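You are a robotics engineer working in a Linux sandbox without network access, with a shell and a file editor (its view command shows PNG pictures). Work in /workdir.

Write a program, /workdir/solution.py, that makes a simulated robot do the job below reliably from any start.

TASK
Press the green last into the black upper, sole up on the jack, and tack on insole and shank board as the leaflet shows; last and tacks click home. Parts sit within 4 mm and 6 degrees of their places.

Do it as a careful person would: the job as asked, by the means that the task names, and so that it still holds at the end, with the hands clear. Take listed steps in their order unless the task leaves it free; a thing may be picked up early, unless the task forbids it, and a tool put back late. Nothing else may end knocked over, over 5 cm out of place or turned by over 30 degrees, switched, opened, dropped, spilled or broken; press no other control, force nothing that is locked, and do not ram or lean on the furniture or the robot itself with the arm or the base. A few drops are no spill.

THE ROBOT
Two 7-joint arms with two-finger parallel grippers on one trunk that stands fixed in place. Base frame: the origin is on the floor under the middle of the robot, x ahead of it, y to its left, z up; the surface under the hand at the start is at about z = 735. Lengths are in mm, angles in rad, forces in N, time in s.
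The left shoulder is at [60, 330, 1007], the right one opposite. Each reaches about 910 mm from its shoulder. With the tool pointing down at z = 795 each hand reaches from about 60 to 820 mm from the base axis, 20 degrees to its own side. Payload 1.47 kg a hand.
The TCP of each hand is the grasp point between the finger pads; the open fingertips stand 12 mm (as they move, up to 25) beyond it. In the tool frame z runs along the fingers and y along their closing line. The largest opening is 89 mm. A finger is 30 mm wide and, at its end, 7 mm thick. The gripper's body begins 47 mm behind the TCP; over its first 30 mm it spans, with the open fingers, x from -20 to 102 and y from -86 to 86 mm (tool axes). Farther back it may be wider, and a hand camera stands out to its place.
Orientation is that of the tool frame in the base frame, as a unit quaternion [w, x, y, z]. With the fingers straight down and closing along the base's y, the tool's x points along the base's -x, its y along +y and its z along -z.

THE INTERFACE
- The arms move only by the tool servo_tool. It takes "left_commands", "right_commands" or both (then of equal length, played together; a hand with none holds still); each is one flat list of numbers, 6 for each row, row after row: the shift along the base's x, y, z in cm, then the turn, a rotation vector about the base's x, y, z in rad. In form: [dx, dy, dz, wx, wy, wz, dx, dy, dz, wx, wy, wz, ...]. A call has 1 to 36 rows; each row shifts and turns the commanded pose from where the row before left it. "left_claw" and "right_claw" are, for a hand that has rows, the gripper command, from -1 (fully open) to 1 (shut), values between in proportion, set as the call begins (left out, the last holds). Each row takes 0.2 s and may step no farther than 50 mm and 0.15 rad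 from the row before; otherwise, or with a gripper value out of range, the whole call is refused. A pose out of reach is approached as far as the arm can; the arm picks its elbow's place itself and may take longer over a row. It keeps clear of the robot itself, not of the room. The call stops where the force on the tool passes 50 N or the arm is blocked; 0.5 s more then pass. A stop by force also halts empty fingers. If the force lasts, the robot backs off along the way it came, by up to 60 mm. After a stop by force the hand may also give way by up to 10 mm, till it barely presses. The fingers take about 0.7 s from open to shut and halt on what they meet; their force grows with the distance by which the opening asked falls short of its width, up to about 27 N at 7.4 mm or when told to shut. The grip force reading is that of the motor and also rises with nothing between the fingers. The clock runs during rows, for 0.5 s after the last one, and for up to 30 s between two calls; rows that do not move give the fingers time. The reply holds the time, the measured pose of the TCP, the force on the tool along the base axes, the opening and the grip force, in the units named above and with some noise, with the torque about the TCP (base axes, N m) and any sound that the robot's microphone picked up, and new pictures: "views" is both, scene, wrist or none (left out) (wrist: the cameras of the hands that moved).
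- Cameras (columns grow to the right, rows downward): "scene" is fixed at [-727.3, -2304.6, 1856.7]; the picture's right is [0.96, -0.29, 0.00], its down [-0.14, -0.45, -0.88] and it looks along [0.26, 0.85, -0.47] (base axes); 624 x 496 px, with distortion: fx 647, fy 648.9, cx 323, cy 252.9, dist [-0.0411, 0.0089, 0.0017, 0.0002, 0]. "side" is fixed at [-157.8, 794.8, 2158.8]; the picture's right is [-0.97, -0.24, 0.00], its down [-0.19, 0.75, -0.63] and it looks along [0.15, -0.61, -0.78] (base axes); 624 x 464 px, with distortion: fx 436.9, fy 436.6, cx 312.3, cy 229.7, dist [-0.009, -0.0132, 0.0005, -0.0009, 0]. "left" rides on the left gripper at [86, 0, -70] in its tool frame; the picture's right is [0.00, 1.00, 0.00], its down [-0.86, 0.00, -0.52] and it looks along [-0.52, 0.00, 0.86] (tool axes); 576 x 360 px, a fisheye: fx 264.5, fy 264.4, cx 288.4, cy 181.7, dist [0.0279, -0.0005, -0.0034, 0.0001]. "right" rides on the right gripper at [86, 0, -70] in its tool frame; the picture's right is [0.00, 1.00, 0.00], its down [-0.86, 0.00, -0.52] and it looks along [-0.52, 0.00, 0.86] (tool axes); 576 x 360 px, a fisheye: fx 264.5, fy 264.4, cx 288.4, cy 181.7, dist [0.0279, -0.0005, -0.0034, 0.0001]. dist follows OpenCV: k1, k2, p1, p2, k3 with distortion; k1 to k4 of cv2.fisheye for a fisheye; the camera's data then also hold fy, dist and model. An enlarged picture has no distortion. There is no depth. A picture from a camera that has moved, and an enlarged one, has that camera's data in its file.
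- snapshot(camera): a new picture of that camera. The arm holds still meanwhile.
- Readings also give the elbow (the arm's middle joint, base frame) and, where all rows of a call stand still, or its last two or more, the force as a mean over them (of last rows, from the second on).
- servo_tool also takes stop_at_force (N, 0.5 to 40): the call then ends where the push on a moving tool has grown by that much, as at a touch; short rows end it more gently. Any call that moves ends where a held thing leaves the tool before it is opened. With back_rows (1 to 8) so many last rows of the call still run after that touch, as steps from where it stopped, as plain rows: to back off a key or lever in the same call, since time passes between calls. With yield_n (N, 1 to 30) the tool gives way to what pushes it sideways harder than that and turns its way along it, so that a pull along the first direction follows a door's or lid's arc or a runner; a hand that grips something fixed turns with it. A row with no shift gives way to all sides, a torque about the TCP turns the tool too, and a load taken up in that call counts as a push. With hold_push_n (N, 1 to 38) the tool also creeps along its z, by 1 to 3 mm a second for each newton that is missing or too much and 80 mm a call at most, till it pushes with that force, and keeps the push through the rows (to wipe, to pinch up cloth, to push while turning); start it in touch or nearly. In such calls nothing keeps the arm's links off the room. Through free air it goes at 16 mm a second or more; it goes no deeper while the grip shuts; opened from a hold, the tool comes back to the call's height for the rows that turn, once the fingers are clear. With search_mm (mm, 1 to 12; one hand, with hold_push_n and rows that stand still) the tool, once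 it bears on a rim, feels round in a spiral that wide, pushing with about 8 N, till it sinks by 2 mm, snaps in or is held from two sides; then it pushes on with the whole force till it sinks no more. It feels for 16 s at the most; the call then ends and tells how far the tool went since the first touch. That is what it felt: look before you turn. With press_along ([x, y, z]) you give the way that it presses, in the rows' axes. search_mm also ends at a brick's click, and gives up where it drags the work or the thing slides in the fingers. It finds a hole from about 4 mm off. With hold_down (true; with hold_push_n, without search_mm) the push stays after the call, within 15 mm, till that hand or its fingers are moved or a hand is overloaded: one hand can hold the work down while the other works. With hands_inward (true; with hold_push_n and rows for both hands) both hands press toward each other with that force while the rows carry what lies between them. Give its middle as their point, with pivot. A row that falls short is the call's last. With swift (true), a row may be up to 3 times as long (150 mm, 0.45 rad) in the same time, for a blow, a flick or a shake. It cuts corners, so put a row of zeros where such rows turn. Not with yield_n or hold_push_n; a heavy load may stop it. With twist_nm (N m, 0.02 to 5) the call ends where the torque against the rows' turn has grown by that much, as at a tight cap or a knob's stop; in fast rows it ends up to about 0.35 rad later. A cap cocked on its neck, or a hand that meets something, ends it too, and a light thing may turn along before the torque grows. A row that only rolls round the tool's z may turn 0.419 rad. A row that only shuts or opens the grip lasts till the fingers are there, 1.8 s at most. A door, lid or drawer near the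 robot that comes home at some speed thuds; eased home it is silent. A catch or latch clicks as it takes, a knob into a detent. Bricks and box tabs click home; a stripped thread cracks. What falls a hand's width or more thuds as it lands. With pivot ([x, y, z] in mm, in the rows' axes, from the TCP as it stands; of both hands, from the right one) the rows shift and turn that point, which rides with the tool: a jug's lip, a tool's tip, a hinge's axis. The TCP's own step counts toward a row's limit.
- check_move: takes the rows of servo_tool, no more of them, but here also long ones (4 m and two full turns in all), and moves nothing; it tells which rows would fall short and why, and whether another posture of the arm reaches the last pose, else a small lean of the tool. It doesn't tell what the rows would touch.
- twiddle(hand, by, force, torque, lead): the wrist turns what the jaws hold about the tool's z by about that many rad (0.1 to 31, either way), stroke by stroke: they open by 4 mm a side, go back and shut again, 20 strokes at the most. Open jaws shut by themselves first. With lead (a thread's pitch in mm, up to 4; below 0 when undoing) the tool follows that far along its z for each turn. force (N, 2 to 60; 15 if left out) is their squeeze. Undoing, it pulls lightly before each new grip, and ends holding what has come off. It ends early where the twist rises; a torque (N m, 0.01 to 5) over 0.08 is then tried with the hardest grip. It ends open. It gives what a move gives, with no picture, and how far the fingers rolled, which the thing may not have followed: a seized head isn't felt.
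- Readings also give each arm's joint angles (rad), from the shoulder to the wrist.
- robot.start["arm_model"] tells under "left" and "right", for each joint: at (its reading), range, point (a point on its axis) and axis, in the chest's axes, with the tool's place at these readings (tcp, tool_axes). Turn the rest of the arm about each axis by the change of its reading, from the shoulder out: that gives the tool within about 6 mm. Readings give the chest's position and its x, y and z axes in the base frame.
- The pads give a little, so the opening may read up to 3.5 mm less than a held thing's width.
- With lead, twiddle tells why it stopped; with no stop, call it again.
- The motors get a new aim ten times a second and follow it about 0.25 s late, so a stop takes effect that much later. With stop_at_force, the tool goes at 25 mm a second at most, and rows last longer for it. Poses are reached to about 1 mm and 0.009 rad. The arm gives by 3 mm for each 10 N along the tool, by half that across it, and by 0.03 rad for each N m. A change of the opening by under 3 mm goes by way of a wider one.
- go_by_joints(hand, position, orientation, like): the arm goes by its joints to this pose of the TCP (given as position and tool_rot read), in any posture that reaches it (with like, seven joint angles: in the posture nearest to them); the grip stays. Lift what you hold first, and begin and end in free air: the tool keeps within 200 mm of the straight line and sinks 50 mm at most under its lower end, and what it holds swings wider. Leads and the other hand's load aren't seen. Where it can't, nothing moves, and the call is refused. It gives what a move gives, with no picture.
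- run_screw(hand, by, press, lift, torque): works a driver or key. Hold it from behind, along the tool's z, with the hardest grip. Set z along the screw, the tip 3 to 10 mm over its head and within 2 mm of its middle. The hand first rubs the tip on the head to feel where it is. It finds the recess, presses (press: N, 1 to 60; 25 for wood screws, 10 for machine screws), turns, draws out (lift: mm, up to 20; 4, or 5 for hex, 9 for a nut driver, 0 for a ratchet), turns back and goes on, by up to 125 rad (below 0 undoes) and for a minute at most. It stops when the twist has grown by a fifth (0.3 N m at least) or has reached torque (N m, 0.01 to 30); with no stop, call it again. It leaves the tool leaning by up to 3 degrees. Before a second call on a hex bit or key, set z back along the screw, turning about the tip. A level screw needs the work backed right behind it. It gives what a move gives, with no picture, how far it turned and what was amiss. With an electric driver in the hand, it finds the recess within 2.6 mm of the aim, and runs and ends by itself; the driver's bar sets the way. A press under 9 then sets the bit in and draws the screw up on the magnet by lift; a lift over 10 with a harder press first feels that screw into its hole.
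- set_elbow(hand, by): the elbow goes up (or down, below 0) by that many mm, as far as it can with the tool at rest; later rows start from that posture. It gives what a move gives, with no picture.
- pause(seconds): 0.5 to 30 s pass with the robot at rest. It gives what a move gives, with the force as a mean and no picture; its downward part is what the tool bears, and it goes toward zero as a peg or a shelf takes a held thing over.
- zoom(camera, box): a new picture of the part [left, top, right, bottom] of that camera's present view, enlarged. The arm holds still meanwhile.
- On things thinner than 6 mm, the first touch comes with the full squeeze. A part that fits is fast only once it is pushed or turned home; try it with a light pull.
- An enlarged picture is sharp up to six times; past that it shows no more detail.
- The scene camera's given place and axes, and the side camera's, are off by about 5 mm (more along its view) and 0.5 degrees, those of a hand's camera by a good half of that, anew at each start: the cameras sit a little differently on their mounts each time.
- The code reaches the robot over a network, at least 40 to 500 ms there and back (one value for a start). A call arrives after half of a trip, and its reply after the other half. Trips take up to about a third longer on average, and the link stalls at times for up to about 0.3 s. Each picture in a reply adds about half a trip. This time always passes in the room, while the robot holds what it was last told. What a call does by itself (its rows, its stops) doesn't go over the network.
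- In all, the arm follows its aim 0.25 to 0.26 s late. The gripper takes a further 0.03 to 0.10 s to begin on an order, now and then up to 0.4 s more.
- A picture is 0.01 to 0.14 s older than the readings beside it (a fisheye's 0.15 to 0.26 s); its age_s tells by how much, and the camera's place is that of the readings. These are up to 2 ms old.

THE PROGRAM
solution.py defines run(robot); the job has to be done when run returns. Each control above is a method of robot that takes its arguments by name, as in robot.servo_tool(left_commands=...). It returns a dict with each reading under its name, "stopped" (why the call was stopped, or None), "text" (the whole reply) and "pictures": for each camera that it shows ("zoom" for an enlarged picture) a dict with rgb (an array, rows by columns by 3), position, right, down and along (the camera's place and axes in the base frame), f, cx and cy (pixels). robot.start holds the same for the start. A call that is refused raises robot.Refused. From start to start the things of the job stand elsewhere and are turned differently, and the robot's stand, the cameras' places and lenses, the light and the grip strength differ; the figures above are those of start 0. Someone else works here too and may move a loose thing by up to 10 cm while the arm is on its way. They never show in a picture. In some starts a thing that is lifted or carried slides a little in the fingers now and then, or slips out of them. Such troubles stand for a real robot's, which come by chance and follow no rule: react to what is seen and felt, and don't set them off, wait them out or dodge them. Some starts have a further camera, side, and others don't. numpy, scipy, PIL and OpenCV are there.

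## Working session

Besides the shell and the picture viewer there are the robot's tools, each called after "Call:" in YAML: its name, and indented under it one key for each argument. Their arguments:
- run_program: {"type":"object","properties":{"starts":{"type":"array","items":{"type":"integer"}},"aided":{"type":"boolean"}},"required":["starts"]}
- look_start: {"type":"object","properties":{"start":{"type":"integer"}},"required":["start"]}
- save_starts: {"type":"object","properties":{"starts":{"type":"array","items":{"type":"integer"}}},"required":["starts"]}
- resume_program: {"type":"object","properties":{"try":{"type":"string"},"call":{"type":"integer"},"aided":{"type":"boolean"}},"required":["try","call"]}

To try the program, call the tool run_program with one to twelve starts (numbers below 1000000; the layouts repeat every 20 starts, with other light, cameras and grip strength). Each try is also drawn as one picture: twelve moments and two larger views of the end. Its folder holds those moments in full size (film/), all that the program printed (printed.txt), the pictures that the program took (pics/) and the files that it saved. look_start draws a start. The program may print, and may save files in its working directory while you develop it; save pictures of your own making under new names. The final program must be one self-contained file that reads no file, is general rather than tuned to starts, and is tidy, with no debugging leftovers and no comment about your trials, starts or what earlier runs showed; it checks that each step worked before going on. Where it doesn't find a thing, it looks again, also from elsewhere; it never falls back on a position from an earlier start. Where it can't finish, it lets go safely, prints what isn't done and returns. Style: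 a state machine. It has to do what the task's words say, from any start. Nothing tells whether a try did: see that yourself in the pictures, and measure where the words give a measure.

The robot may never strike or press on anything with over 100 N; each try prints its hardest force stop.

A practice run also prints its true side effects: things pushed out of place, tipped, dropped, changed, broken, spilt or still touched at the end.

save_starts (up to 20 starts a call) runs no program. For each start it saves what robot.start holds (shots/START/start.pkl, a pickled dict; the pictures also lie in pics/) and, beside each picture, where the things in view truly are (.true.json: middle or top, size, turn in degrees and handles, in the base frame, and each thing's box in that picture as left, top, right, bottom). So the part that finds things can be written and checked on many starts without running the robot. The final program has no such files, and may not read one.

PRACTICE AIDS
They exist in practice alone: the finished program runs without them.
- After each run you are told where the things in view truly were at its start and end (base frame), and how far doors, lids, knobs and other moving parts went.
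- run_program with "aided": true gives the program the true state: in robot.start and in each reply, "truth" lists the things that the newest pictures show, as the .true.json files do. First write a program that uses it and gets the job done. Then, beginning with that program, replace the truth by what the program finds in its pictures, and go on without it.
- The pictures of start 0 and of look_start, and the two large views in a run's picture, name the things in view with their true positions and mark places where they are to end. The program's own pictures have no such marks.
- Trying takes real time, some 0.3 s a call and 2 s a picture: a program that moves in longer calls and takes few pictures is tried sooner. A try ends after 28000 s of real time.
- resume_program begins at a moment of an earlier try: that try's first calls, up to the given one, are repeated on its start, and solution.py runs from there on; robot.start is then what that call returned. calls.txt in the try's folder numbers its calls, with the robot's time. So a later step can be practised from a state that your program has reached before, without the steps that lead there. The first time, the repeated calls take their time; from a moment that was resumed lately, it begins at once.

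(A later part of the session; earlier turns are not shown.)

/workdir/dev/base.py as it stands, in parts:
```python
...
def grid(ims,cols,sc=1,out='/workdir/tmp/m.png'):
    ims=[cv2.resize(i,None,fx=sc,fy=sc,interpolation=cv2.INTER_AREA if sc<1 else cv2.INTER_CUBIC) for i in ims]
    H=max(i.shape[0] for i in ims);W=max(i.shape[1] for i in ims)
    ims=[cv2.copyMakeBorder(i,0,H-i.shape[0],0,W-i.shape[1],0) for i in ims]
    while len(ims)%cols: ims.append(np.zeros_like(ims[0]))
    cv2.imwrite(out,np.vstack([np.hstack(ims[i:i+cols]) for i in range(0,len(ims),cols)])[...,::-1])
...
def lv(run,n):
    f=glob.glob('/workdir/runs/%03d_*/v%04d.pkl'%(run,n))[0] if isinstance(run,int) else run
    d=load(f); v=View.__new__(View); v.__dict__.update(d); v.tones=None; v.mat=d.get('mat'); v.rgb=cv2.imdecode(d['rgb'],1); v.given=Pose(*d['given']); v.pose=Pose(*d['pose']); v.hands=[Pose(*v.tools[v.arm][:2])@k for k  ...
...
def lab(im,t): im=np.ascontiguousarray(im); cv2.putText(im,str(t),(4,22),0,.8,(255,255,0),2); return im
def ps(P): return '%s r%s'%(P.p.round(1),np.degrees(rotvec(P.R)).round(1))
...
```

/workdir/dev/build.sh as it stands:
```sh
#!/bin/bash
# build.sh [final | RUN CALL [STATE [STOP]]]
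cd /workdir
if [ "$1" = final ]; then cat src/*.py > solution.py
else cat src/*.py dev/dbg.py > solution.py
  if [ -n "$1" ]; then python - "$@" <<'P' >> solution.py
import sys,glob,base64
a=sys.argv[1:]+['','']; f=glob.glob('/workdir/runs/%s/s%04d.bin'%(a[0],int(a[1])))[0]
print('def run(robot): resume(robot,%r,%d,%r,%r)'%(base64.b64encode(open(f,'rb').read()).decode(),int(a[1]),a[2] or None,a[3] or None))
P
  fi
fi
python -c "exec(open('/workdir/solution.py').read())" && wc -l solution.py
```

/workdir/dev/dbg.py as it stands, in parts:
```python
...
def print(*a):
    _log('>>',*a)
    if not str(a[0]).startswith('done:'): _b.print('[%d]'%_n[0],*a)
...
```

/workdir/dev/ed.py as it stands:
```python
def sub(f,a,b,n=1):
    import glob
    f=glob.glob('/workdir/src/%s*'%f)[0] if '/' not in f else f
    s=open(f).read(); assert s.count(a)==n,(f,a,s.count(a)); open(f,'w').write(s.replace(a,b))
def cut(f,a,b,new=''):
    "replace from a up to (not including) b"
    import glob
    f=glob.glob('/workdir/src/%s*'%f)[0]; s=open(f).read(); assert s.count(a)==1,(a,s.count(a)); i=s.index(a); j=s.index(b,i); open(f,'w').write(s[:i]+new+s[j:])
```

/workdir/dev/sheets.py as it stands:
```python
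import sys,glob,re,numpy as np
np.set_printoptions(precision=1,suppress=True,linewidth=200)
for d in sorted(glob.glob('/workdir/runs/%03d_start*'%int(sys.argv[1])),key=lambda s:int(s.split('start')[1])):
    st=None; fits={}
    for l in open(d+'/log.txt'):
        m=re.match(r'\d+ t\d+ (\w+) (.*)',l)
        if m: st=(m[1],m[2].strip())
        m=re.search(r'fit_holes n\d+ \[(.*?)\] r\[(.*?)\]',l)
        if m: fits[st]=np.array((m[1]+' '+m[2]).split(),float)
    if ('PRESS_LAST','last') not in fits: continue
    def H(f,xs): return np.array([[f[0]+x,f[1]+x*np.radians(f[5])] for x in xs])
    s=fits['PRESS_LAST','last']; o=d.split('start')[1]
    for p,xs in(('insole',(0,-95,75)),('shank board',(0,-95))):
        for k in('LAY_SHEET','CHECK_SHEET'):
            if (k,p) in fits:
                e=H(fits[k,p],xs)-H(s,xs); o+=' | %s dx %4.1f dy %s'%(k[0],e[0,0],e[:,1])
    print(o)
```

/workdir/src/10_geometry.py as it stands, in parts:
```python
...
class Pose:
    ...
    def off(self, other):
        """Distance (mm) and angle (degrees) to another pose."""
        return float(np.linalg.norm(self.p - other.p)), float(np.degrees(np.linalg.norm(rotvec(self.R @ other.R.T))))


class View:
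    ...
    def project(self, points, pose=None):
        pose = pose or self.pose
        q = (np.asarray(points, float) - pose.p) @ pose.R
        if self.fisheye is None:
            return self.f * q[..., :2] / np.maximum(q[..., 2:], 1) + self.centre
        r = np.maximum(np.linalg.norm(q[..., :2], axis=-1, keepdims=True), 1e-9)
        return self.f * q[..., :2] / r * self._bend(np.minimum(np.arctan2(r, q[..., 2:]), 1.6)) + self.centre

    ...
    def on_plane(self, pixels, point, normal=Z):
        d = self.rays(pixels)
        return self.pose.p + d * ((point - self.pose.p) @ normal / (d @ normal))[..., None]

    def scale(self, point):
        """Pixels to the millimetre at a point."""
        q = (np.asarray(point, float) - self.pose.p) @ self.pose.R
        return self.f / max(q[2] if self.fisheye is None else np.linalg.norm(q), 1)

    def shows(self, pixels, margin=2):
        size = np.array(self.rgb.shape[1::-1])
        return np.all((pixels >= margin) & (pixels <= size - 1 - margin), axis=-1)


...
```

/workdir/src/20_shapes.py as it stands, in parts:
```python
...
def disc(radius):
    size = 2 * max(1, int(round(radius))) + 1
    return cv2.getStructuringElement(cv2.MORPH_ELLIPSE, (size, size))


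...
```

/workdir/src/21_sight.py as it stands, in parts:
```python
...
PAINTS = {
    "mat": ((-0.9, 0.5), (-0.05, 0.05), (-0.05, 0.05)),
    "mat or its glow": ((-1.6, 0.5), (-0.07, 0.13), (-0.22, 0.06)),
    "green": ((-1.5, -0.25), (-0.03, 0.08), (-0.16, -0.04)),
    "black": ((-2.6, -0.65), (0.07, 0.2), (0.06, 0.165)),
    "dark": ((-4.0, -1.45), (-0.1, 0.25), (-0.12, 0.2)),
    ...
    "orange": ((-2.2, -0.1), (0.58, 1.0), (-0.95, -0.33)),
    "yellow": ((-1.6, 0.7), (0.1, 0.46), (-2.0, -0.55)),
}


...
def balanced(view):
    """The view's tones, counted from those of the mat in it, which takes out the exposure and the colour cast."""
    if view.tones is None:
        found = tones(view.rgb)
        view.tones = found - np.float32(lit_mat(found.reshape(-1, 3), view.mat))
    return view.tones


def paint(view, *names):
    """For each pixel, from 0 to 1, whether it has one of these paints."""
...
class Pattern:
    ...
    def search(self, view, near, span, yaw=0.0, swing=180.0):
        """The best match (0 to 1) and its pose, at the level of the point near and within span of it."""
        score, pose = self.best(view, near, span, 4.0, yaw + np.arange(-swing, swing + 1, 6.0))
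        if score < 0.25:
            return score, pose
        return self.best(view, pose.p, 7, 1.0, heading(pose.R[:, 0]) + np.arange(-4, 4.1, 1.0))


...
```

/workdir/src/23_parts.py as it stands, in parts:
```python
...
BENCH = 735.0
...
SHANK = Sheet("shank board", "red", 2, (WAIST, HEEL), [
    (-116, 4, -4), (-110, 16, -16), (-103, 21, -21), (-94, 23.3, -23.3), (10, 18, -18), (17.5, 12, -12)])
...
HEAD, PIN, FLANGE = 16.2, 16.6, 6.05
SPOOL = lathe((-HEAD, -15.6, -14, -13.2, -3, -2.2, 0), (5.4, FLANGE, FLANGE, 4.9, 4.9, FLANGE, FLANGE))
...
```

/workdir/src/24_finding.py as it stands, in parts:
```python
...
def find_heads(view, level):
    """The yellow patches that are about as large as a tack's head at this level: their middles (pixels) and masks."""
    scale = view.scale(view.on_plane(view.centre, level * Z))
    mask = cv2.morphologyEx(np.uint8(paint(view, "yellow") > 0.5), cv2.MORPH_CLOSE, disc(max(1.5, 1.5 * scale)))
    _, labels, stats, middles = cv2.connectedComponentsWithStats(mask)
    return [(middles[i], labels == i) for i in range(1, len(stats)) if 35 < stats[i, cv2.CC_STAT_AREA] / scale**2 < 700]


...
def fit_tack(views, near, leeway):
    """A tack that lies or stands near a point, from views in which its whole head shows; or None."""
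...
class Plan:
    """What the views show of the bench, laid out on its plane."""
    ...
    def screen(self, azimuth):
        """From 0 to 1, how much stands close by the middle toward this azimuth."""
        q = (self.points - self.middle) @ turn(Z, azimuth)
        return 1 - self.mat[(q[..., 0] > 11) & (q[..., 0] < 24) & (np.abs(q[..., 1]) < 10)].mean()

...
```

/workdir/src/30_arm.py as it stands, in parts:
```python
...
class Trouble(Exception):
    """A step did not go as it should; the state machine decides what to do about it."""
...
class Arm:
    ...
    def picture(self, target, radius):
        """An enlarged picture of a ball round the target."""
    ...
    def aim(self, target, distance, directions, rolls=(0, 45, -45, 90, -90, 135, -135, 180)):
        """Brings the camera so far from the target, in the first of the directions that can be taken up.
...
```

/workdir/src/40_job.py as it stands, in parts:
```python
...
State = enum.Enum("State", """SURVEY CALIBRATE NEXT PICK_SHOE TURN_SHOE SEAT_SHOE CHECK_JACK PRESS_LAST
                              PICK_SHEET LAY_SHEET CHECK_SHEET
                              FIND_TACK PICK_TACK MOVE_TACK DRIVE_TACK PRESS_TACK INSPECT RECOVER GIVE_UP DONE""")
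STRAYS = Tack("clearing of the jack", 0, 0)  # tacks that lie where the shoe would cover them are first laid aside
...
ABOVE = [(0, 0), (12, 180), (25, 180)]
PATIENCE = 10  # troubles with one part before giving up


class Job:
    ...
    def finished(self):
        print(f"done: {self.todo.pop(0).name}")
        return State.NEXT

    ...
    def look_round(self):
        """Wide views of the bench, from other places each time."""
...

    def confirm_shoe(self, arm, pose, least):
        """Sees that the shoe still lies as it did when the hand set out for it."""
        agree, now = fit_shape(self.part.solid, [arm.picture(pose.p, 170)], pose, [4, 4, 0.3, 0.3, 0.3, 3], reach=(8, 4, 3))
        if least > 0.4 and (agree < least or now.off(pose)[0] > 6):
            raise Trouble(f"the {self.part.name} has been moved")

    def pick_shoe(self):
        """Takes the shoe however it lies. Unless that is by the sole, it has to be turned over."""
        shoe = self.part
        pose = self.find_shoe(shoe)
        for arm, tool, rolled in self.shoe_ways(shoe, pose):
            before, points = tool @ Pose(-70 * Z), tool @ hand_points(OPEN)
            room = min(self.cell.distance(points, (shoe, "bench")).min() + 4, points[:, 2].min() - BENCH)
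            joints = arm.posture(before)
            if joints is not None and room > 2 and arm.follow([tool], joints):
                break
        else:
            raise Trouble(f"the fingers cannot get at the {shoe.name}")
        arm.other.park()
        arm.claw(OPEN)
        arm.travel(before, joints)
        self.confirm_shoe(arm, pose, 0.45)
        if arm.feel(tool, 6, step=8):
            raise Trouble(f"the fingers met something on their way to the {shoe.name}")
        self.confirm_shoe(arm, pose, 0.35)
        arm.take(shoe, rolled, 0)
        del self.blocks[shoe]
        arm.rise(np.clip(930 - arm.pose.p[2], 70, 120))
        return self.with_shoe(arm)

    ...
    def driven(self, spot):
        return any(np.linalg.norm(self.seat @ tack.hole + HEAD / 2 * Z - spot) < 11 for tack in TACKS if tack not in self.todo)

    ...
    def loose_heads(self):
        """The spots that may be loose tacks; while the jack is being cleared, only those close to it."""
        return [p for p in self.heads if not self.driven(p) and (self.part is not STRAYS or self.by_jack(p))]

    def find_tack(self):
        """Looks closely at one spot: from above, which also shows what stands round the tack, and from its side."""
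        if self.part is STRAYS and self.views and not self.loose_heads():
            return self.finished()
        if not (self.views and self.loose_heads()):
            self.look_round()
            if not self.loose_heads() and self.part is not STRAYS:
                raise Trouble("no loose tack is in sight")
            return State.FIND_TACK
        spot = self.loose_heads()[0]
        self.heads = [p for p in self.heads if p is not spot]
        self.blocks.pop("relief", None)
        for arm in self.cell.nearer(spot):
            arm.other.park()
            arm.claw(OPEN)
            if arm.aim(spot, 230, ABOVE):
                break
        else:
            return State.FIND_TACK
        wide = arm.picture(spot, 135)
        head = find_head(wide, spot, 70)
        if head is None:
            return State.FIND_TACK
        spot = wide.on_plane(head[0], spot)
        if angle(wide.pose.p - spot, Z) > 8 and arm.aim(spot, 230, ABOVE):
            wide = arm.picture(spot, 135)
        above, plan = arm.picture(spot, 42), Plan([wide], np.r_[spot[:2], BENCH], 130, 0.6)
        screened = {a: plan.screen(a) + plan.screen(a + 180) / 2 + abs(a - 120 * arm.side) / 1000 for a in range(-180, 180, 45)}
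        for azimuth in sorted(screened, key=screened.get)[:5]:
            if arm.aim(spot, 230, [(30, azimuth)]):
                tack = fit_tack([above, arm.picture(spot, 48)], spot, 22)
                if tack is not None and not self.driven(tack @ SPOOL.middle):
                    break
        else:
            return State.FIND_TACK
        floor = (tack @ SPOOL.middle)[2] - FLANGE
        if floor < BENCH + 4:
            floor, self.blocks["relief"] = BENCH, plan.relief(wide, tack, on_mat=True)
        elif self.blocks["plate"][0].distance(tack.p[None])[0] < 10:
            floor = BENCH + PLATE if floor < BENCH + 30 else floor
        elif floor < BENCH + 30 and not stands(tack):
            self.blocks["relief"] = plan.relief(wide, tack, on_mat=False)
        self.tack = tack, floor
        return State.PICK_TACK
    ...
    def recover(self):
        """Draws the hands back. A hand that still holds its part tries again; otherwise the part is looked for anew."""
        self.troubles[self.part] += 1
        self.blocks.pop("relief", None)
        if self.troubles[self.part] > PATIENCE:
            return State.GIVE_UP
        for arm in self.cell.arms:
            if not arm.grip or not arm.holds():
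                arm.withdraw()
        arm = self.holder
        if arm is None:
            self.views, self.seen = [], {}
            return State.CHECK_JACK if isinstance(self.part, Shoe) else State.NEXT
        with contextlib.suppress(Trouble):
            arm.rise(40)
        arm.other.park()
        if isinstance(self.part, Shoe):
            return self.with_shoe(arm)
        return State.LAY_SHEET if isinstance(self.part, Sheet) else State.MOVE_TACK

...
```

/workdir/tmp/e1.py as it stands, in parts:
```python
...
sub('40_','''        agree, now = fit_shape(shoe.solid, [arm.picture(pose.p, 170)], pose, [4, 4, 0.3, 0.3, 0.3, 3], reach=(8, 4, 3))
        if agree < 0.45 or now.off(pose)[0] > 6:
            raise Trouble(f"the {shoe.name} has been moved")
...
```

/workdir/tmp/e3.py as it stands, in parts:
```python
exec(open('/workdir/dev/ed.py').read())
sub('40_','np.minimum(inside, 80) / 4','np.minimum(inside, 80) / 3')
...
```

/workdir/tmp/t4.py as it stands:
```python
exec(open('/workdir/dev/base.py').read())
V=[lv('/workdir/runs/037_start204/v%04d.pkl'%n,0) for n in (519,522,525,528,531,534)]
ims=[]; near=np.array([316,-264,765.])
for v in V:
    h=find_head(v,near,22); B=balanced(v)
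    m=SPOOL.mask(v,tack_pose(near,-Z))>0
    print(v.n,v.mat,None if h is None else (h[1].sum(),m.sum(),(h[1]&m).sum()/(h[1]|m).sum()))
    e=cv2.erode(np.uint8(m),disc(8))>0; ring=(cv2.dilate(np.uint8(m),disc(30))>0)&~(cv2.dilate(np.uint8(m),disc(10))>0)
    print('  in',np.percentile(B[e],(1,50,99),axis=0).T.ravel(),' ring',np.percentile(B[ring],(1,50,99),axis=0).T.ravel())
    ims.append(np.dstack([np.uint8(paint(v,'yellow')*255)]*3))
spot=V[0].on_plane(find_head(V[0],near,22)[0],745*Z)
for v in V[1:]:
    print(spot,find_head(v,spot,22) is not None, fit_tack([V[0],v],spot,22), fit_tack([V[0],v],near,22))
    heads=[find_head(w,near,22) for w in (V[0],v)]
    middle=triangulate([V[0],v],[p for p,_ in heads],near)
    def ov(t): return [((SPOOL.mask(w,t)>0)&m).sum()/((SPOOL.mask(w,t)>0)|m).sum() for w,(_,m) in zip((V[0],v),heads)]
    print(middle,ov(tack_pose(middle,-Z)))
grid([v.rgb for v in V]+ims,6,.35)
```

View /workdir/tmp/m.png

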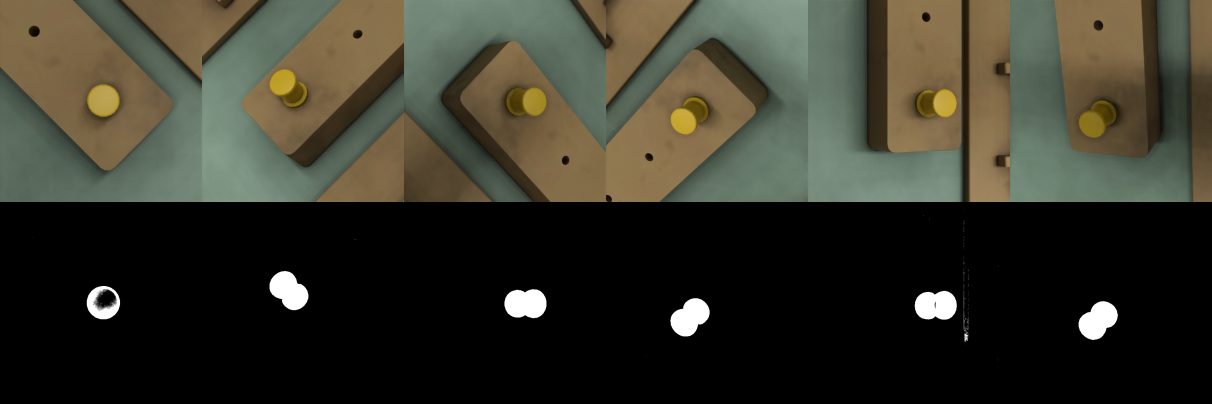

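```bash
cd /workdir; cat > tmp/t5.py <<'E'
exec(open('/workdir/dev/base.py').read())
import re
from multiprocessing import Pool
PAINTS['glint']=((0.1,0.9),(0.1,0.36),(-0.6,-0.36))
def one(d):
    out=[]
    for f in sorted(glob.glob(d+'/v0[0-6]*.pkl')):
        v=lv(f,0)
        if v.mat is None or v.tag not in('FIND_TACK','PICK_TACK','INSPECT','CALIBRATE'): continue
        y=np.uint8(paint(v,'yellow')>.5); g=np.uint8((paint(v,'yellow','glint')>.5))&(1-y)
        sc=v.scale(v.on_plane(v.centre,750*Z))
        g=cv2.morphologyEx(g,cv2.MORPH_OPEN,disc(max(1,.7*sc)))
        n,l,st,mid=cv2.connectedComponentsWithStats(g)
        for i in range(1,n):
            if st[i,4]/sc**2>12:
                c=cv2.getRectSubPix(v.rgb,(int(50*sc),)*2,tuple(map(float,mid[i])))
                out.append((d[-12:],v.n,round(st[i,4]/sc**2),np.median(balanced(v)[l==i],axis=0),cv2.resize(c,(120,120))))
    return out
with Pool(4) as p: R=sum(p.map(one,sorted(glob.glob('/workdir/runs/03[67]_*'))),[])
print(len(R))
for r in R[:60]: print(r[:4])
grid([r[4] for r in R[:60]],10)
E
nproc; time python tmp/t5.py; for s in 200 201 202 203 204 205 206 207 208 209 210 211; do echo $s $(cat runs/037_start$s/timing.txt 2>/dev/null| cut -c1-40); awk '/ PICK_SHOE /{p=1} /take|>>/{if(p&&a)print "   ",a,"|",b; p=0;a=""} p&&/fit_shape/{a=b;b=$3" "$5" "$6" "$7" "$8}' runs/037_start$s/log.txt; done; python dev/sheets.py 37 2>&1 | tail -30
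```

```text
2
25
('036_start100', 607, 111, array([ 0.21,  0.31, -0.53], dtype=float32))
('036_start100', 671, 107, array([ 0.22,  0.31, -0.52], dtype=float32))
('036_start104', 70, 13, array([ 0.12,  0.16, -0.43], dtype=float32))
('/036_start45', 556, 16, array([ 0.17,  0.3 , -0.45], dtype=float32))
('/036_start91', 286, 18, array([ 0.23,  0.15, -0.46], dtype=float32))
('/036_start91', 327, 14, array([ 0.14,  0.18, -0.48], dtype=float32))
('/036_start91', 354, 14, array([ 0.23,  0.12, -0.49], dtype=float32))
('037_start204', 434, 49, array([ 0.17,  0.29, -0.53], dtype=float32))
('037_start204', 435, 51, array([ 0.33,  0.29, -0.53], dtype=float32))
('037_start204', 453, 46, array([ 0.16,  0.28, -0.53], dtype=float32))
('037_start204', 504, 64, array([ 0.14,  0.3 , -0.51], dtype=float32))
('037_start204', 518, 45, array([ 0.17,  0.29, -0.52], dtype=float32))
('037_start204', 519, 47, array([ 0.32,  0.29, -0.53], dtype=float32))
('037_start204', 558, 58, array([ 0.18,  0.29, -0.53], dtype=float32))
('037_start204', 559, 57, array([ 0.32,  0.29, -0.53], dtype=float32))
('037_start204', 598, 48, array([ 0.17,  0.29, -0.53], dtype=float32))
('037_start204', 599, 50, array([ 0.34,  0.29, -0.53], dtype=float32))
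('037_start204', 624, 59, array([ 0.14,  0.3 , -0.48], dtype=float32))
('037_start204', 638, 47, array([ 0.17,  0.29, -0.53], dtype=float32))
('037_start204', 639, 50, array([ 0.33,  0.29, -0.53], dtype=float32))
('037_start204', 657, 49, array([ 0.12,  0.29, -0.53], dtype=float32))
('037_start204', 658, 52, array([ 0.31,  0.3 , -0.51], dtype=float32))
('037_start204', 697, 60, array([ 0.18,  0.29, -0.52], dtype=float32))
('037_start204', 698, 54, array([ 0.34,  0.29, -0.53], dtype=float32))
('037_start206', 350, 20, array([ 0.15,  0.3 , -0.46], dtype=float32))
200 start 12:37:39 wall 647 cpu 77 {'go_by_j
    0.84 [682.2 231.3 771.2] [682. | 0.87 [684.3 231.5 771.2] [684.2
    0.95 [660. 356.9 777.9] [658.8 | 0.94 [660.7 356.7 777.8] [659.4
201 start 12:37:16 wall 665 cpu 68 {'go_by_j
    0.91 [516.8 187.4 772.1] [516.3 | 0.96 [517.1 189. 772.4] [516.6
    0.92 [523.8 304.3 777.1] [522.7 | 0.97 [524. 304.7 777.1] [522.9
202 start 12:37:08 wall 675 cpu 69 {'go_by_j
    0.84 [372.1 288.7 771.9] [371.7 | 0.97 [372.3 290.1 772. ]
    0.92 [454.1 408.8 778. ] | 0.94 [453.1 409. 777.9] [451.8
203 start 12:37:17 wall 561 cpu 56 {'go_by_j
    0.91 [554.9 139.5 772.3] [554.3 | 0.98 [556.5 141.3 772.4] [555.9
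    0.94 [547.4 259.7 777.1] [546.5 | 0.90 [548.3 260.4 777.1] [547.4
204
    0.86 [375.5 197. 772.1] [374.9 | 0.95 [376.5 198.5 772.2] [376.1
    0.90 [414.4 215.4 770.9] [420.1 | 1.00 [414.1 216.1 770.9] [419.4
    0.94 [393.3 319.2 777.5] [392.1 | 0.94 [393.3 319.1 777.5] [392.1
205 start 12:37:49 wall 611 cpu 69 {'go_by_j
    0.89 [496.7 290.1 771.5] [496.5 | 0.96 [497.2 291.6 771.6] [497.1
    0.94 [451.7 416. 777.7] [450.5 | 0.99 [450.9 416.2 777.7] [449.6
206 start 12:37:49 wall 625 cpu 69 {'go_by_j
    0.89 [401.9 249. 771.9] [401.5 | 1.00 [403.2 250.9 772. ]
    0.92 [458. 369.9 777.7] [457. | 0.93 [458.4 370.2 777.5] [457.3
207 start 12:36:42 wall 644 cpu 69 {'go_by_j
    0.89 [475. 332.2 772.1] [474.5 | 0.96 [475.7 333.7 772.1] [475.3
    0.94 [422.8 459.5 778.2] [421.5 | 0.99 [422.5 459.7 778.2] [421.1
208 start 12:36:37 wall 591 cpu 59 {'go_by_j
    0.84 [354.7 345.3 772.3] [354. | 0.98 [355.2 346.7 772.5] [354.5
    0.92 [389.1 461.6 777.9] [387.8 | 0.94 [389.2 461.9 777.7] [387.8
209 start 12:37:16 wall 809 cpu 80 {'go_by_j
    0.83 [419.1 286.2 771.5] [418.8 | 0.94 [420.5 287.8 771.7] [420.2
    0.88 [440.6 411.1 777. ] | 0.92 [441. 411.3 777.1] [439.7
210 start 12:37:48 wall 786 cpu 104 {'go_by_
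    0.90 [408.3 244.9 772.5] [407.6 | 0.97 [409.3 246.6 772.6] [408.6
    0.91 [406. 247.1 772.5] [405.5 | 0.98 [407. 248.8 772.6] [406.7
    0.88 [404.9 249.1 772.1] [404.5 | 0.98 [405.7 250.8 772.3] [405.4
    0.82 [453.5 375.4 777.6] [452.4 | 0.25 [454.6 377.2 777.6] [453.6
    0.93 [385.8 387.2 778. ] | 0.93 [384.6 386.9 777.9] [383.3
211 start 12:36:44 wall 735 cpu 85 {'go_by_j
    0.92 [542.6 144.4 771.6] [542.1 | 0.04 [542.5 142.3 771.6] [542.
    0.99 [636.6 176.5 771.4] [636.2 | 0.94 [636.5 177.7 771.4] [636.2
    0.89 [531.5 266.5 777.1] [530.5 | 0.92 [532.8 266.4 777.2] [531.8
200 | L dx -0.3 dy [-0.4 -0.1 -0.7] | C dx -0.6 dy [-0.3  0.9 -1.2] | L dx -0.2 dy [0.3 0.3] | C dx -0.3 dy [1.2 1.4]
201 | L dx  0.2 dy [0.4 0.7 0.1] | C dx  0.3 dy [0.5 0.3 0.6] | L dx  0.4 dy [0.  0.2] | C dx  0.3 dy [-0.3 -0.5]
202 | L dx -0.1 dy [ 0.1  0.3 -0. ] | C dx -0.1 dy [ 0.3 -0.   0.6] | L dx -0.1 dy [-0.5  0.2] | C dx -1.2 dy [-0.2  0.5]
203 | L dx  0.1 dy [-0.4 -0.6 -0.3] | C dx  0.1 dy [-0.1 -0.8  0.4] | L dx -0.4 dy [0.  0.2] | C dx  0.1 dy [-0.6 -1.4]
204 | L dx -0.1 dy [ 0.2  0.5 -0.1] | C dx -0.6 dy [0.4 0.2 0.5] | L dx  0.1 dy [ 0.3 -0. ] | C dx  0.0 dy [-0.1 -0.8]
205 | L dx  0.2 dy [0.2 0.  0.3] | C dx  0.2 dy [0.6 0.8 0.5] | L dx -0.5 dy [0.3 0.3] | C dx -0.6 dy [0.1 0.6]
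206 | L dx  0.1 dy [ 0.  -0.2  0.1] | C dx -0.5 dy [1.4 1.2 1.5] | L dx -0.4 dy [0.4 0.4] | C dx -0.4 dy [0.4 0.4]
207 | L dx  0.3 dy [ 0.  -0.3  0.3] | C dx  0.5 dy [-1.2 -1.2 -1.2] | L dx  0.3 dy [-0.6 -0.6] | C dx  0.4 dy [-1.5 -1.7]
208 | L dx  0.0 dy [-0.2 -0.2 -0.2] | C dx  0.0 dy [ 0.   0.3 -0.3] | L dx  0.0 dy [-0.4 -0.2] | C dx -0.3 dy [-0.5  0.2]
209 | L dx  0.4 dy [ 0.1 -0.1  0.2] | C dx  0.3 dy [-0.6 -0.4 -0.7] | L dx  0.1 dy [0.2 0. ] | C dx  0.2 dy [0.  0.2]
210 | L dx -0.4 dy [0.4 0.4 0.4] | C dx -0.5 dy [0.4 0.4 0.4] | L dx  0.5 dy [0.4 0.2] | C dx -0.6 dy [-0.2 -0. ]
211 | L dx -0.2 dy [0.2 0.  0.3] | C dx -0.2 dy [-0.1 -0.6  0.3] | L dx  0.3 dy [0.  0.2] | C dx -0.2 dy [ 0.1 -0.1]
real	1m3.435s
user	1m51.952s
sys	0m11.958s
```

View /workdir/tmp/m.png

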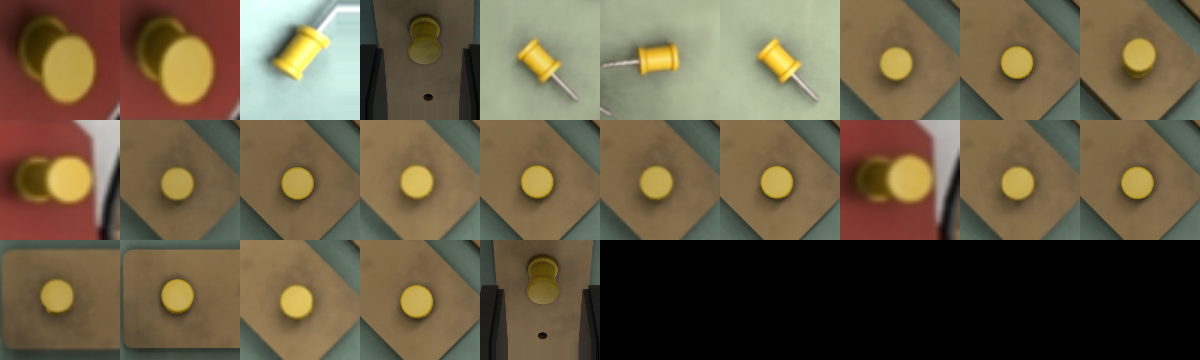

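```bash
cd /workdir; cat > tmp/e4.py <<'E'
exec(open('/workdir/dev/ed.py').read())
sub('21_','''    "yellow": ((-1.6, 0.7), (0.1, 0.46), (-2.0, -0.55)),
''','''    "yellow": ((-1.6, 0.7), (0.1, 0.46), (-2.0, -0.55)),
    "glint on yellow": ((0.0, 0.9), (0.1, 0.36), (-0.6, -0.37)),
''')
sub('24_','''    mask = cv2.morphologyEx(np.uint8(paint(view, "yellow") > 0.5), cv2.MORPH_CLOSE, disc(max(1.5, 1.5 * scale)))
''','''    mask = np.uint8(paint(view, "yellow", "glint on yellow") > 0.5)
    mask = np.uint8(ndimage.binary_fill_holes(cv2.morphologyEx(mask, cv2.MORPH_CLOSE, disc(max(1.5, 1.5 * scale)))))
''')
sub('40_','self.confirm_shoe(arm, pose, 0.45)','self.confirm_shoe(arm, pose)')
sub('40_','self.confirm_shoe(arm, pose, 0.35)','self.confirm_shoe(arm, pose)')
sub('40_','def confirm_shoe(self, arm, pose, least):','def confirm_shoe(self, arm, pose):')
sub('40_','if least > 0.4 and (agree < least or now.off(pose)[0] > 6):','if agree < 0.45 or now.off(pose)[0] > 6:')
cut('40_','''    def find_tack(self):''','''        spot = self.loose_heads()[0]''','''    def measure_tack(self, arm, spot, plan):
        """The pose of a loose tack from the present view and from its least screened sides; or None."""
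        views = [arm.picture(spot, 42)]
        screened = {a: plan.screen(a) + plan.screen(a + 180) / 2 + abs(a - 120 * arm.side) / 1000 for a in range(-180, 180, 45)}
        for azimuth in sorted(screened, key=screened.get)[:5]:
            if arm.aim(spot, 230, [(30, azimuth)]):
                views.append(arm.picture(spot, 48))
                for earlier in views[:-1]:
                    tack = fit_tack([earlier, views[-1]], spot, 22)
                    if tack is not None and not self.driven(tack @ SPOOL.middle):
                        return tack
        return None

    def find_tack(self):
        """Looks closely at one spot: first from above, which also shows what stands round the tack."""
        if not self.views:
            self.look_round()
        if not self.loose_heads():
            if self.part is STRAYS:
                return self.finished()
            raise Trouble("no loose tack is in sight")
''')
cut('40_','''        above, plan = arm.picture(spot, 42)''','''        floor = (tack @ SPOOL.middle)[2] - FLANGE''','''        plan = Plan([wide], np.r_[spot[:2], BENCH], 130, 0.6)
        tack = self.measure_tack(arm, spot, plan)
        if tack is None:
            return State.FIND_TACK
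''')
sub('40_','''PATIENCE = 10  # troubles with one part before giving up
''','''PATIENCE = 10  # troubles with one part before giving up
LATEST = 2700  # seconds after which nothing is tried anew
''')
sub('40_','''        if self.troubles[self.part] > PATIENCE:
''','''        if self.troubles[self.part] > PATIENCE or self.cell.reply["time_s"] > LATEST:
''')
E
python tmp/e4.py; dev/build.sh; python tmp/t4.py | tail -10; sed -i "s/PAINTS\['glint'\]=.*/PAINTS['glint']=PAINTS['glint on yellow']/" tmp/t5.py; python tmp/t5.py | head -1; grep -h "^[0-9]* t[0-9]* INSPECT" runs/03[26]*/log.txt | awk '{print $2}' | tr '\n' ' '; sed -n 55,101p runs/037_start204/log.txt | cut -c1-170; grep -n -A8 "PICK_TACK" runs/037_start207/log.txt | cut -c1-150 | grep -v "fit_held\|triang"
```

```text
2266 solution.py
[ 316.64 -263.52  745.  ] True <__main__.Pose object at 0x7f726a389250> <__main__.Pose object at 0x7f726a389370>
[ 315.96 -263.5   765.18] [np.float64(0.9383167064774484), np.float64(0.9580318379160637)]
[ 316.64 -263.52  745.  ] True <__main__.Pose object at 0x7f726a389490> <__main__.Pose object at 0x7f726a388290>
[ 315.94 -263.41  764.49] [np.float64(0.9305887312069693), np.float64(0.9495390587093644)]
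[ 316.64 -263.52  745.  ] True <__main__.Pose object at 0x7f726a389670> <__main__.Pose object at 0x7f726a3897f0>
[ 316.05 -263.61  764.31] [np.float64(0.9310683700687913), np.float64(0.9551820728291317)]
[ 316.64 -263.52  745.  ] True <__main__.Pose object at 0x7f726a3886b0> <__main__.Pose object at 0x7f726a388fb0>
[ 315.97 -263.5   766.07] [np.float64(0.9455285694229959), np.float64(0.9663168171833049)]
[ 316.64 -263.52  745.  ] True <__main__.Pose object at 0x7f726a389190> <__main__.Pose object at 0x7f726a389af0>
[ 315.99 -263.54  765.09] [np.float64(0.9363674673409187), np.float64(0.9523694390715667)]
26
t851 t978 t886 t915 t1075 t915 t873 t860 t1181 t885 t837 t973 t887 t945 t744 t958 t1183 t1547 t1086 t969 t810 t971    [183] carried in 1 calls [0.2, -0.1, 0.2, 2.3, 0.1, 1.2, 0.2] room 36
   [184] carried in 1 calls [-0.1, 0.2, -0.3, 2.4, 1.1, 1.9, -1.1] room 80
   [190] fit_shape 0.81 mid [407.9 193.9 961.5] [405.9 150.8 961.6] r[-89.8   2.    0.8]
   [190] fit_shape 0.80 mid [408.  193.9 961.5] [405.9 150.8 961.6] r[-89.8   2.1   0.8]
   [193] take right [381.7 152.9 965.3] gap 60.5 asked 0.0
196 t342 SEAT_SHOE last
   [197] carried in 1 calls [0.5, 0.1, 0.4, 1.9, -0.0, 1.1, 0.9] room 34
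   [203] fit_shape 0.87 mid [411.2  54.  935.3] [408.2  54.4 978.3] r[-0.2 -2.  -0.2]
   [203] fit_shape 0.87 mid [411.2  54.  935.3] [408.2  54.4 978.3] r[-0.2 -2.  -0.2]
   [207] touch [387.2  58.7 894.6]
   [212] touch [386.9  63.2 886.1]
214 t368 PRESS_LAST last
   [218] touch [366.3  56.2 913. ]
   [219] touch [365.7  55.7 912.7]
   [220] touch [365.2  56.  883.2] heard: snap
   [228] fit_holes n6 [410.8  55.  860. ] r[0.  0.1 0.1] miss [0.3 0.4 0.4 0.2 0.3 0.3]
>> done: last
228 t389 PICK_SHEET insole
   [235] fit_holes n6 [412.  -73.5 752.3] r[-0.  -0.1 -0.3] miss [0.1 0.2 0.3 0.1 0.1 0.1]
   [245] take right [359.1 -71.6 768.7] gap 54.2 asked 47.8
247 t421 LAY_SHEET insole
   [254] fit_holes n4 [409.8  51.6 878.6] r[ 0.   0.2 -2.9] miss [0.  0.1 0.1 0.1]
   [262] fit_holes n4 [409.8  55.  867. ] r[ 0.1 -0.  -0.2] miss [0.1 0.  0.  0.2]
   [269] fit_holes n4 [410.7  55.2 866.5] r[ 0.1 -0.  -0.1] miss [0. 0. 0. 0.]
273 t440 CHECK_SHEET insole
   [280] fit_holes n6 [410.2  55.4 863.1] r[0.  0.1 0.2] miss [0.6 0.9 0.6 0.2 0.1 0.3]
>> done: insole
280 t449 PICK_SHEET shank board
   [287] fit_holes n4 [ 406.8 -163.9  752.2] r[ 0.   0.3 -0.2] miss [0.1 0.1 0.7 0.5]
   [294] take right [ 354.2 -164.   770.6] gap 44.0 asked 39.0
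   [295] stopped in row 3 (right hand): the held thing left the tool; the commanded pose is now the measured one
>> PICK_SHEET: the right arm did not get where it should (stopped in row 3 (right hand): the held thing left the tool; the commanded pose is now the measured one)
295 t479 RECOVER shank board
297 t482 PICK_SHEET shank board
   [325] fit_holes n0 None miss None
>> PICK_SHEET: the shank board is not where it was seen
325 t521 RECOVER shank board
325 t521 PICK_SHEET shank board
   [352] fit_holes n4 [ 403.4 -163.8  752.4] r[ 0.   0.1 -0.5] miss [0.  0.1 0.9 0.7]
   [363] take right [ 350.4 -163.5  770.1] gap 43.9 asked 39.0
365 t582 LAY_SHEET shank board
   [372] fit_holes n3 [410.4  56.2 881. ] r[-0.1  0.1 -0.3] miss [0.1 0.  0.1]
   [378] fit_holes n3 [410.9  55.3 870.3] r[0.2 0.3 0.3] miss [0.1 0.  0.1]
382 t597 CHECK_SHEET shank board
   [389] fit_holes n4 [410.8  54.9 865.5] r[0.  0.3 0.5] miss [0.2 0.  0.1 0.1]
>> done: shank board
389 t606 FIND_TACK waist tack
72:285 t487 PICK_TACK waist tack
73-   [294] touch [597.2 -97.4 760.1]
74-   [296] take right [597.2 -97.4 760.2] gap 12.5 asked 0.0
75-298 t509 DRIVE_TACK waist tack
76-   [299] carried in 1 calls [-0.1, 0.7, 0.9, 2.0, 1.8, 0.8, -2.8] room 54
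79-   [306] touch [460.7 188.3 883.5] heard: snap
80-309 t530 PRESS_TACK waist tack
--
84:319 t550 PICK_TACK heel tack
85-   [328] touch [ 425.2 -140.9  764.4]
86-   [330] take right [ 426.1 -139.3  767. ] gap 16.2 asked 0.0
87-331 t572 MOVE_TACK heel tack
88-   [333] carried in 1 calls [0.1, 0.4, 0.3, 2.0, -0.2, 0.8, -0.8] room 31
89-   [335] touch [ 534.2 -102.2  767.1]
90-338 t588 FIND_TACK heel tack
91-   [347] fit_tack head [ 531.7 -109.9  741.2] az 173 el 1
92:347 t604 PICK_TACK heel tack
93-   [354] touch [ 541.4 -111.8  760.4]
94-   [356] take right [ 541.6 -111.8  761.4] gap 11.8 asked 0.0
95-358 t625 DRIVE_TACK heel tack
96-   [360] carried in 2 calls [-0.1, 0.5, 0.9, 2.2, 2.1, 1.0, -2.9] room 55
99-   [367] touch [366.5 185.  894.5]
100-   [372] touch [365.2 185.4 884.3] heard: snap
--
105:385 t673 PICK_TACK toe tack
106-   [391] touch [323.  -79.7 760. ]
107-   [393] take right [321.9 -80.  760.2] gap 12.6 asked 0.0
108-395 t695 DRIVE_TACK toe tack
109-   [396] carried in 1 calls [0.4, 0.7, 0.2, 1.7, 1.9, 1.1, -2.5] room 48
```

View /workdir/tmp/m.png

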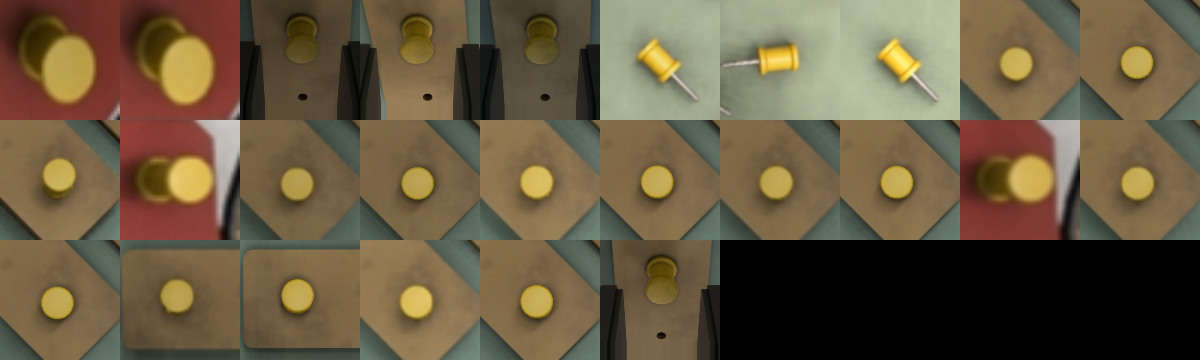

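```bash
cd /workdir; cat > tmp/t6.py <<'E'
exec(open('/workdir/dev/base.py').read())
V=[lv(f,0) for f in sorted(glob.glob('/workdir/runs/037_start204/v0[23]*.pkl')) if 297<int(f[-8:-4])<=325]
ims=[]
for v in V:
    s,p=SHANK.pattern.search(v,v.on_plane(v.centre,752*Z),320)
    px=v.project(np.array([350,-164,752.]))
    print(v.n,v.arm,round(s,2),ps(p),px, balanced(v)[int(px[1]),int(px[0])] if v.shows(px) else None)
    im=v.rgb.copy(); im[paint(v,'red')>.5]=(255,0,255); ims.append(lab(im,v.n))
grid(ims,4,.5)
E
python tmp/t6.py
```

```text
302 left 0.25 [331.7 488.2 752. ] r[  -0.   -0. -164.] [699.29 411.54] None
305 left 0.25 [721.4  12.7 752. ] r[  -0.   -0. -174.] [332.   998.34] None
308 left 0.44 [ 406.6 -163.4  752. ] r[0. 0. 0.] [511.22 436.95] [-0.95  0.91 -0.04]
312 right 0.25 [ 357.7 -560.6  752. ] r[  -0.   -0. -139.] [150.08 411.41] [-1.77  0.21  0.02]
315 right 0.23 [810.   94.9 752. ] r[ 0.  0. 90.] [594.75 625.48] None
318 right 0.35 [ 406.3 -162.2  752. ] r[0. 0. 0.] [351.36 433.89] [-1.26  0.92 -0.04]
322 right 0.94 [ 403.1 -162.4  752. ] r[ 0.  0. -1.] [538.98 286.58] [-0.82  0.9  -0.04]
325 right 0.25 [262.1 375.6 752. ] r[ 0.  0. 18.] [703.84 280.11] None
```

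View /workdir/tmp/m.png

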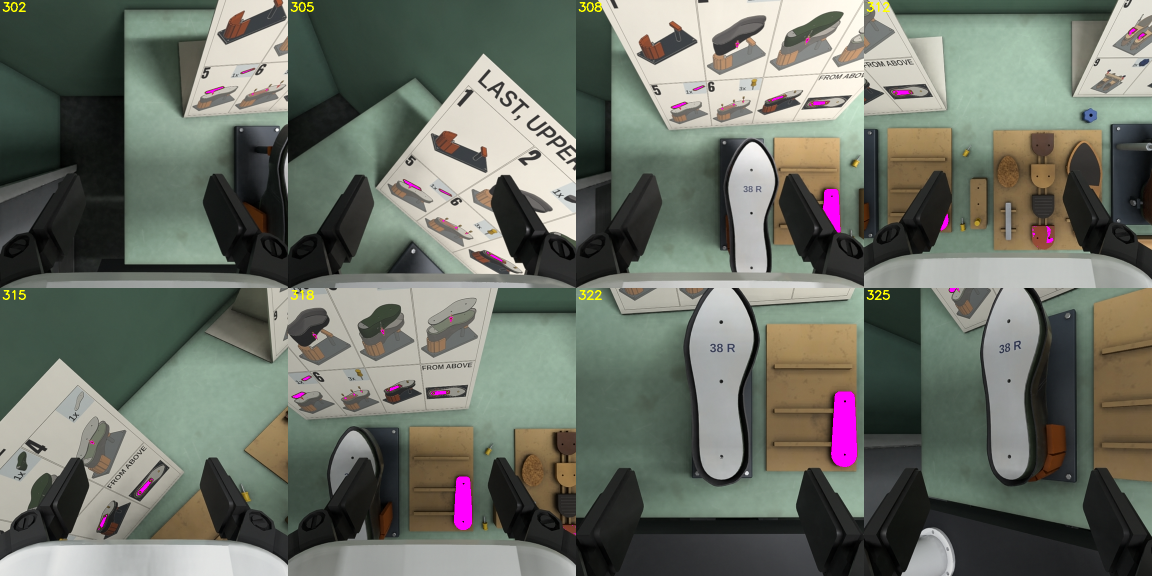

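```bash
cd /workdir; dev/build.sh final; awk 'length>120{c++} length>125{d++} length>130{e++} END{print c,d,e}' solution.py; awk 'length>120{print FILENAME": "FNR": "length}' src/*.py | wc -l; python -m pyflakes solution.py 2>&1 | head; python - <<'E'
import ast,re
s=open('/workdir/solution.py').read(); t=ast.parse(s)
names=set()
for n in ast.walk(t):
    if isinstance(n,(ast.FunctionDef,ast.ClassDef)): names.add(n.name)
    if isinstance(n,ast.Name) and isinstance(n.ctx,ast.Store): names.add(n.id)
    if isinstance(n,ast.Attribute) and isinstance(n.ctx,ast.Store): names.add(n.attr)
    if isinstance(n,ast.alias): names.add(n.asname or n.name)
print([k for k in names if len(re.findall(r'\b%s\b'%k,s,re.I))<2])
E
awk 'length>120{print FILENAME": "FNR": "$0}' src/*.py; rm -rf bak/src_038; cp -r src bak/src_038
```

```text
2140 solution.py
28 6 2
28
python3.13: No module named pyflakes
['__matmul__']
src/21_sight.py: 81:                 cv2.fillPoly(mask, [np.round((np.array(outline)[:, ::-1] / grain + half) * 4 + 1.5).astype(np.int32)], 1)
src/22_tables.py: 5:     [-0.4, 0.3, 71.9, 33.2, 31.4, 31.1, 29.7, 26.5, 24.4, 23.4], [-0.8, 0.4, 71.2, 36.5, 35.1, 34.2, 31.9, 28.7, 26.1, 25],
src/22_tables.py: 9:     [-0.2, 1.3, 45.4, 47.7, 46.1, 45.7, 43.6, 35.6, 22.2, 3.5], [1.3, 1.6, 41.1, 48.1, 46.6, 46.6, 45.3, 37.9, 23.1, 4.5],
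src/22_tables.py: 10:     [2.3, 1.7, 37.6, 43.7, 43.3, 43.2, 42.1, 37.6, 22.6, 5.5], [3.1, 1.8, 35.5, 37.2, 37.5, 37.6, 36.8, 33.9, 21.4, 6.6],
src/22_tables.py: 19:     [-0.4, 0.8, 85.2, 25.5, 27, 27.9, 25, 21.9, 19.8, 18.1], [-0.3, 0.8, 85.2, 27.7, 30.1, 30.5, 27.5, 23.7, 21.2, 19.3],
src/22_tables.py: 20:     [-0.4, 1.1, 85.2, 28.5, 31, 30.7, 27.9, 23.8, 20.8, 19.7], [-0.3, 1.7, 85.2, 28.5, 31.2, 31.2, 28.2, 23.3, 19.6, 19],
src/22_tables.py: 21:     [-0.4, 2.1, 85.4, 27.2, 29.8, 31.6, 28.5, 22.5, 17.7, 16], [-1.8, 2.3, 84.6, 28.5, 29.4, 30.9, 29.2, 21.7, 13.1, 8.4],
src/23_parts.py: 46:         self.sole_grips = [Pose(sole, turn(Y, lean)) @ Pose(-20 * Z) @ end for end in ends for lean in (0, 12, 24, 36, -15)]
src/23_parts.py: 57:         layers = [self.points[(low < self.points[:, 2]) & (self.points[:, 2] < high)] for low, high in ((-9, 45), (30, 65), (50, 99))]
src/24_finding.py: 72:     lying = max((tack_pose(middle, turn(Z, yaw) @ X + rise * Z) for yaw in range(0, 180, 12) for rise in (-0.35, 0, 0.35)),
src/24_finding.py: 133:             return (q[..., 0] > -HEAD - by) & (q[..., 0] < PIN + by) & (np.abs(q[..., 1]) < by + np.where(q[..., 0] < by, FLANGE, 1.5))
src/24_finding.py: 175:     """A quarter-size picture that is 1 where the view shows the shoe's paint, -1 where it does not and 0 on the hands."""
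src/30_arm.py: 152:             reply = self.cell.call("servo_tool", **{f"{self.name}_commands": np.ravel(rows[i:i + 36]).tolist()}, **options)
src/30_arm.py: 195:             self.cell.call("servo_tool", **{f"{self.name}_commands": [0.0] * 6, f"{self.name}_claw": 1 - 2 * gap / OPEN})
src/30_arm.py: 230:         """Postures from here to the goal whose straight connections keep clear: direct, or by way of drawn-back ones."""
src/38_grips.py: 32:             yield Way(abs(yaw) / 90, Pose(tack.p + (2.5 + tip_reach(2 * FLANGE)) * Z, turn(Z, yaw) @ DOWNWARD), 26, 12, True)
src/40_job.py: 223:         """The tool's pose that puts a held shoe on the jack, tipped by the first of these angles within reach; or None."""
src/40_job.py: 235:         """The arms and tool poses that come at the shoe from above, best first, with the pose that they give the shoe."""
src/40_job.py: 249:         agree, now = fit_shape(self.part.solid, [arm.picture(pose.p, 170)], pose, [4, 4, 0.3, 0.3, 0.3, 3], reach=(8, 4, 3))
src/40_job.py: 356:             agree, pose = max((fit_shape(UPPER.solid, views, guess, [8, 8, 8, 6, 6, 6]) for guess in perched), key=first)
src/40_job.py: 477:         return any(np.linalg.norm(self.seat @ tack.hole + HEAD / 2 * Z - spot) < 11 for tack in TACKS if tack not in self.todo)
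src/40_job.py: 489:         screened = {a: plan.screen(a) + plan.screen(a + 180) / 2 + abs(a - 120 * arm.side) / 1000 for a in range(-180, 180, 45)}
src/40_job.py: 541:         without = [*without, *(name for name, over in (("bench", -9), ("plate", 9), ("shoe", 99)) if floor > BENCH + over)]
src/40_job.py: 551:             return way.cost - 10 * (way.ready and self.part is not STRAYS) + np.random.rand() * self.troubles[self.part] / 3
src/40_job.py: 560:             found = room >= 1.2 and least + 4 - room < best[0] and (self.hover(way.tool, *onward) or self.hover(way.tool))
src/40_job.py: 609:         room = np.min([room, self.cell.distance(spots, ["bench"]) - 10, cdist(spots, self.heads + [near]).min(1) - 15], axis=0)
src/40_job.py: 710:             return len(views) > 1 and all(heads) and np.linalg.norm(triangulate(views, map(first, heads), middle) - middle) < 5
src/40_job.py: 731:         print(f"{self.cell.clicks} of {self.latches} clicks heard, {len(TACKS) - len(misplaced)} tacks seen in their places")
```

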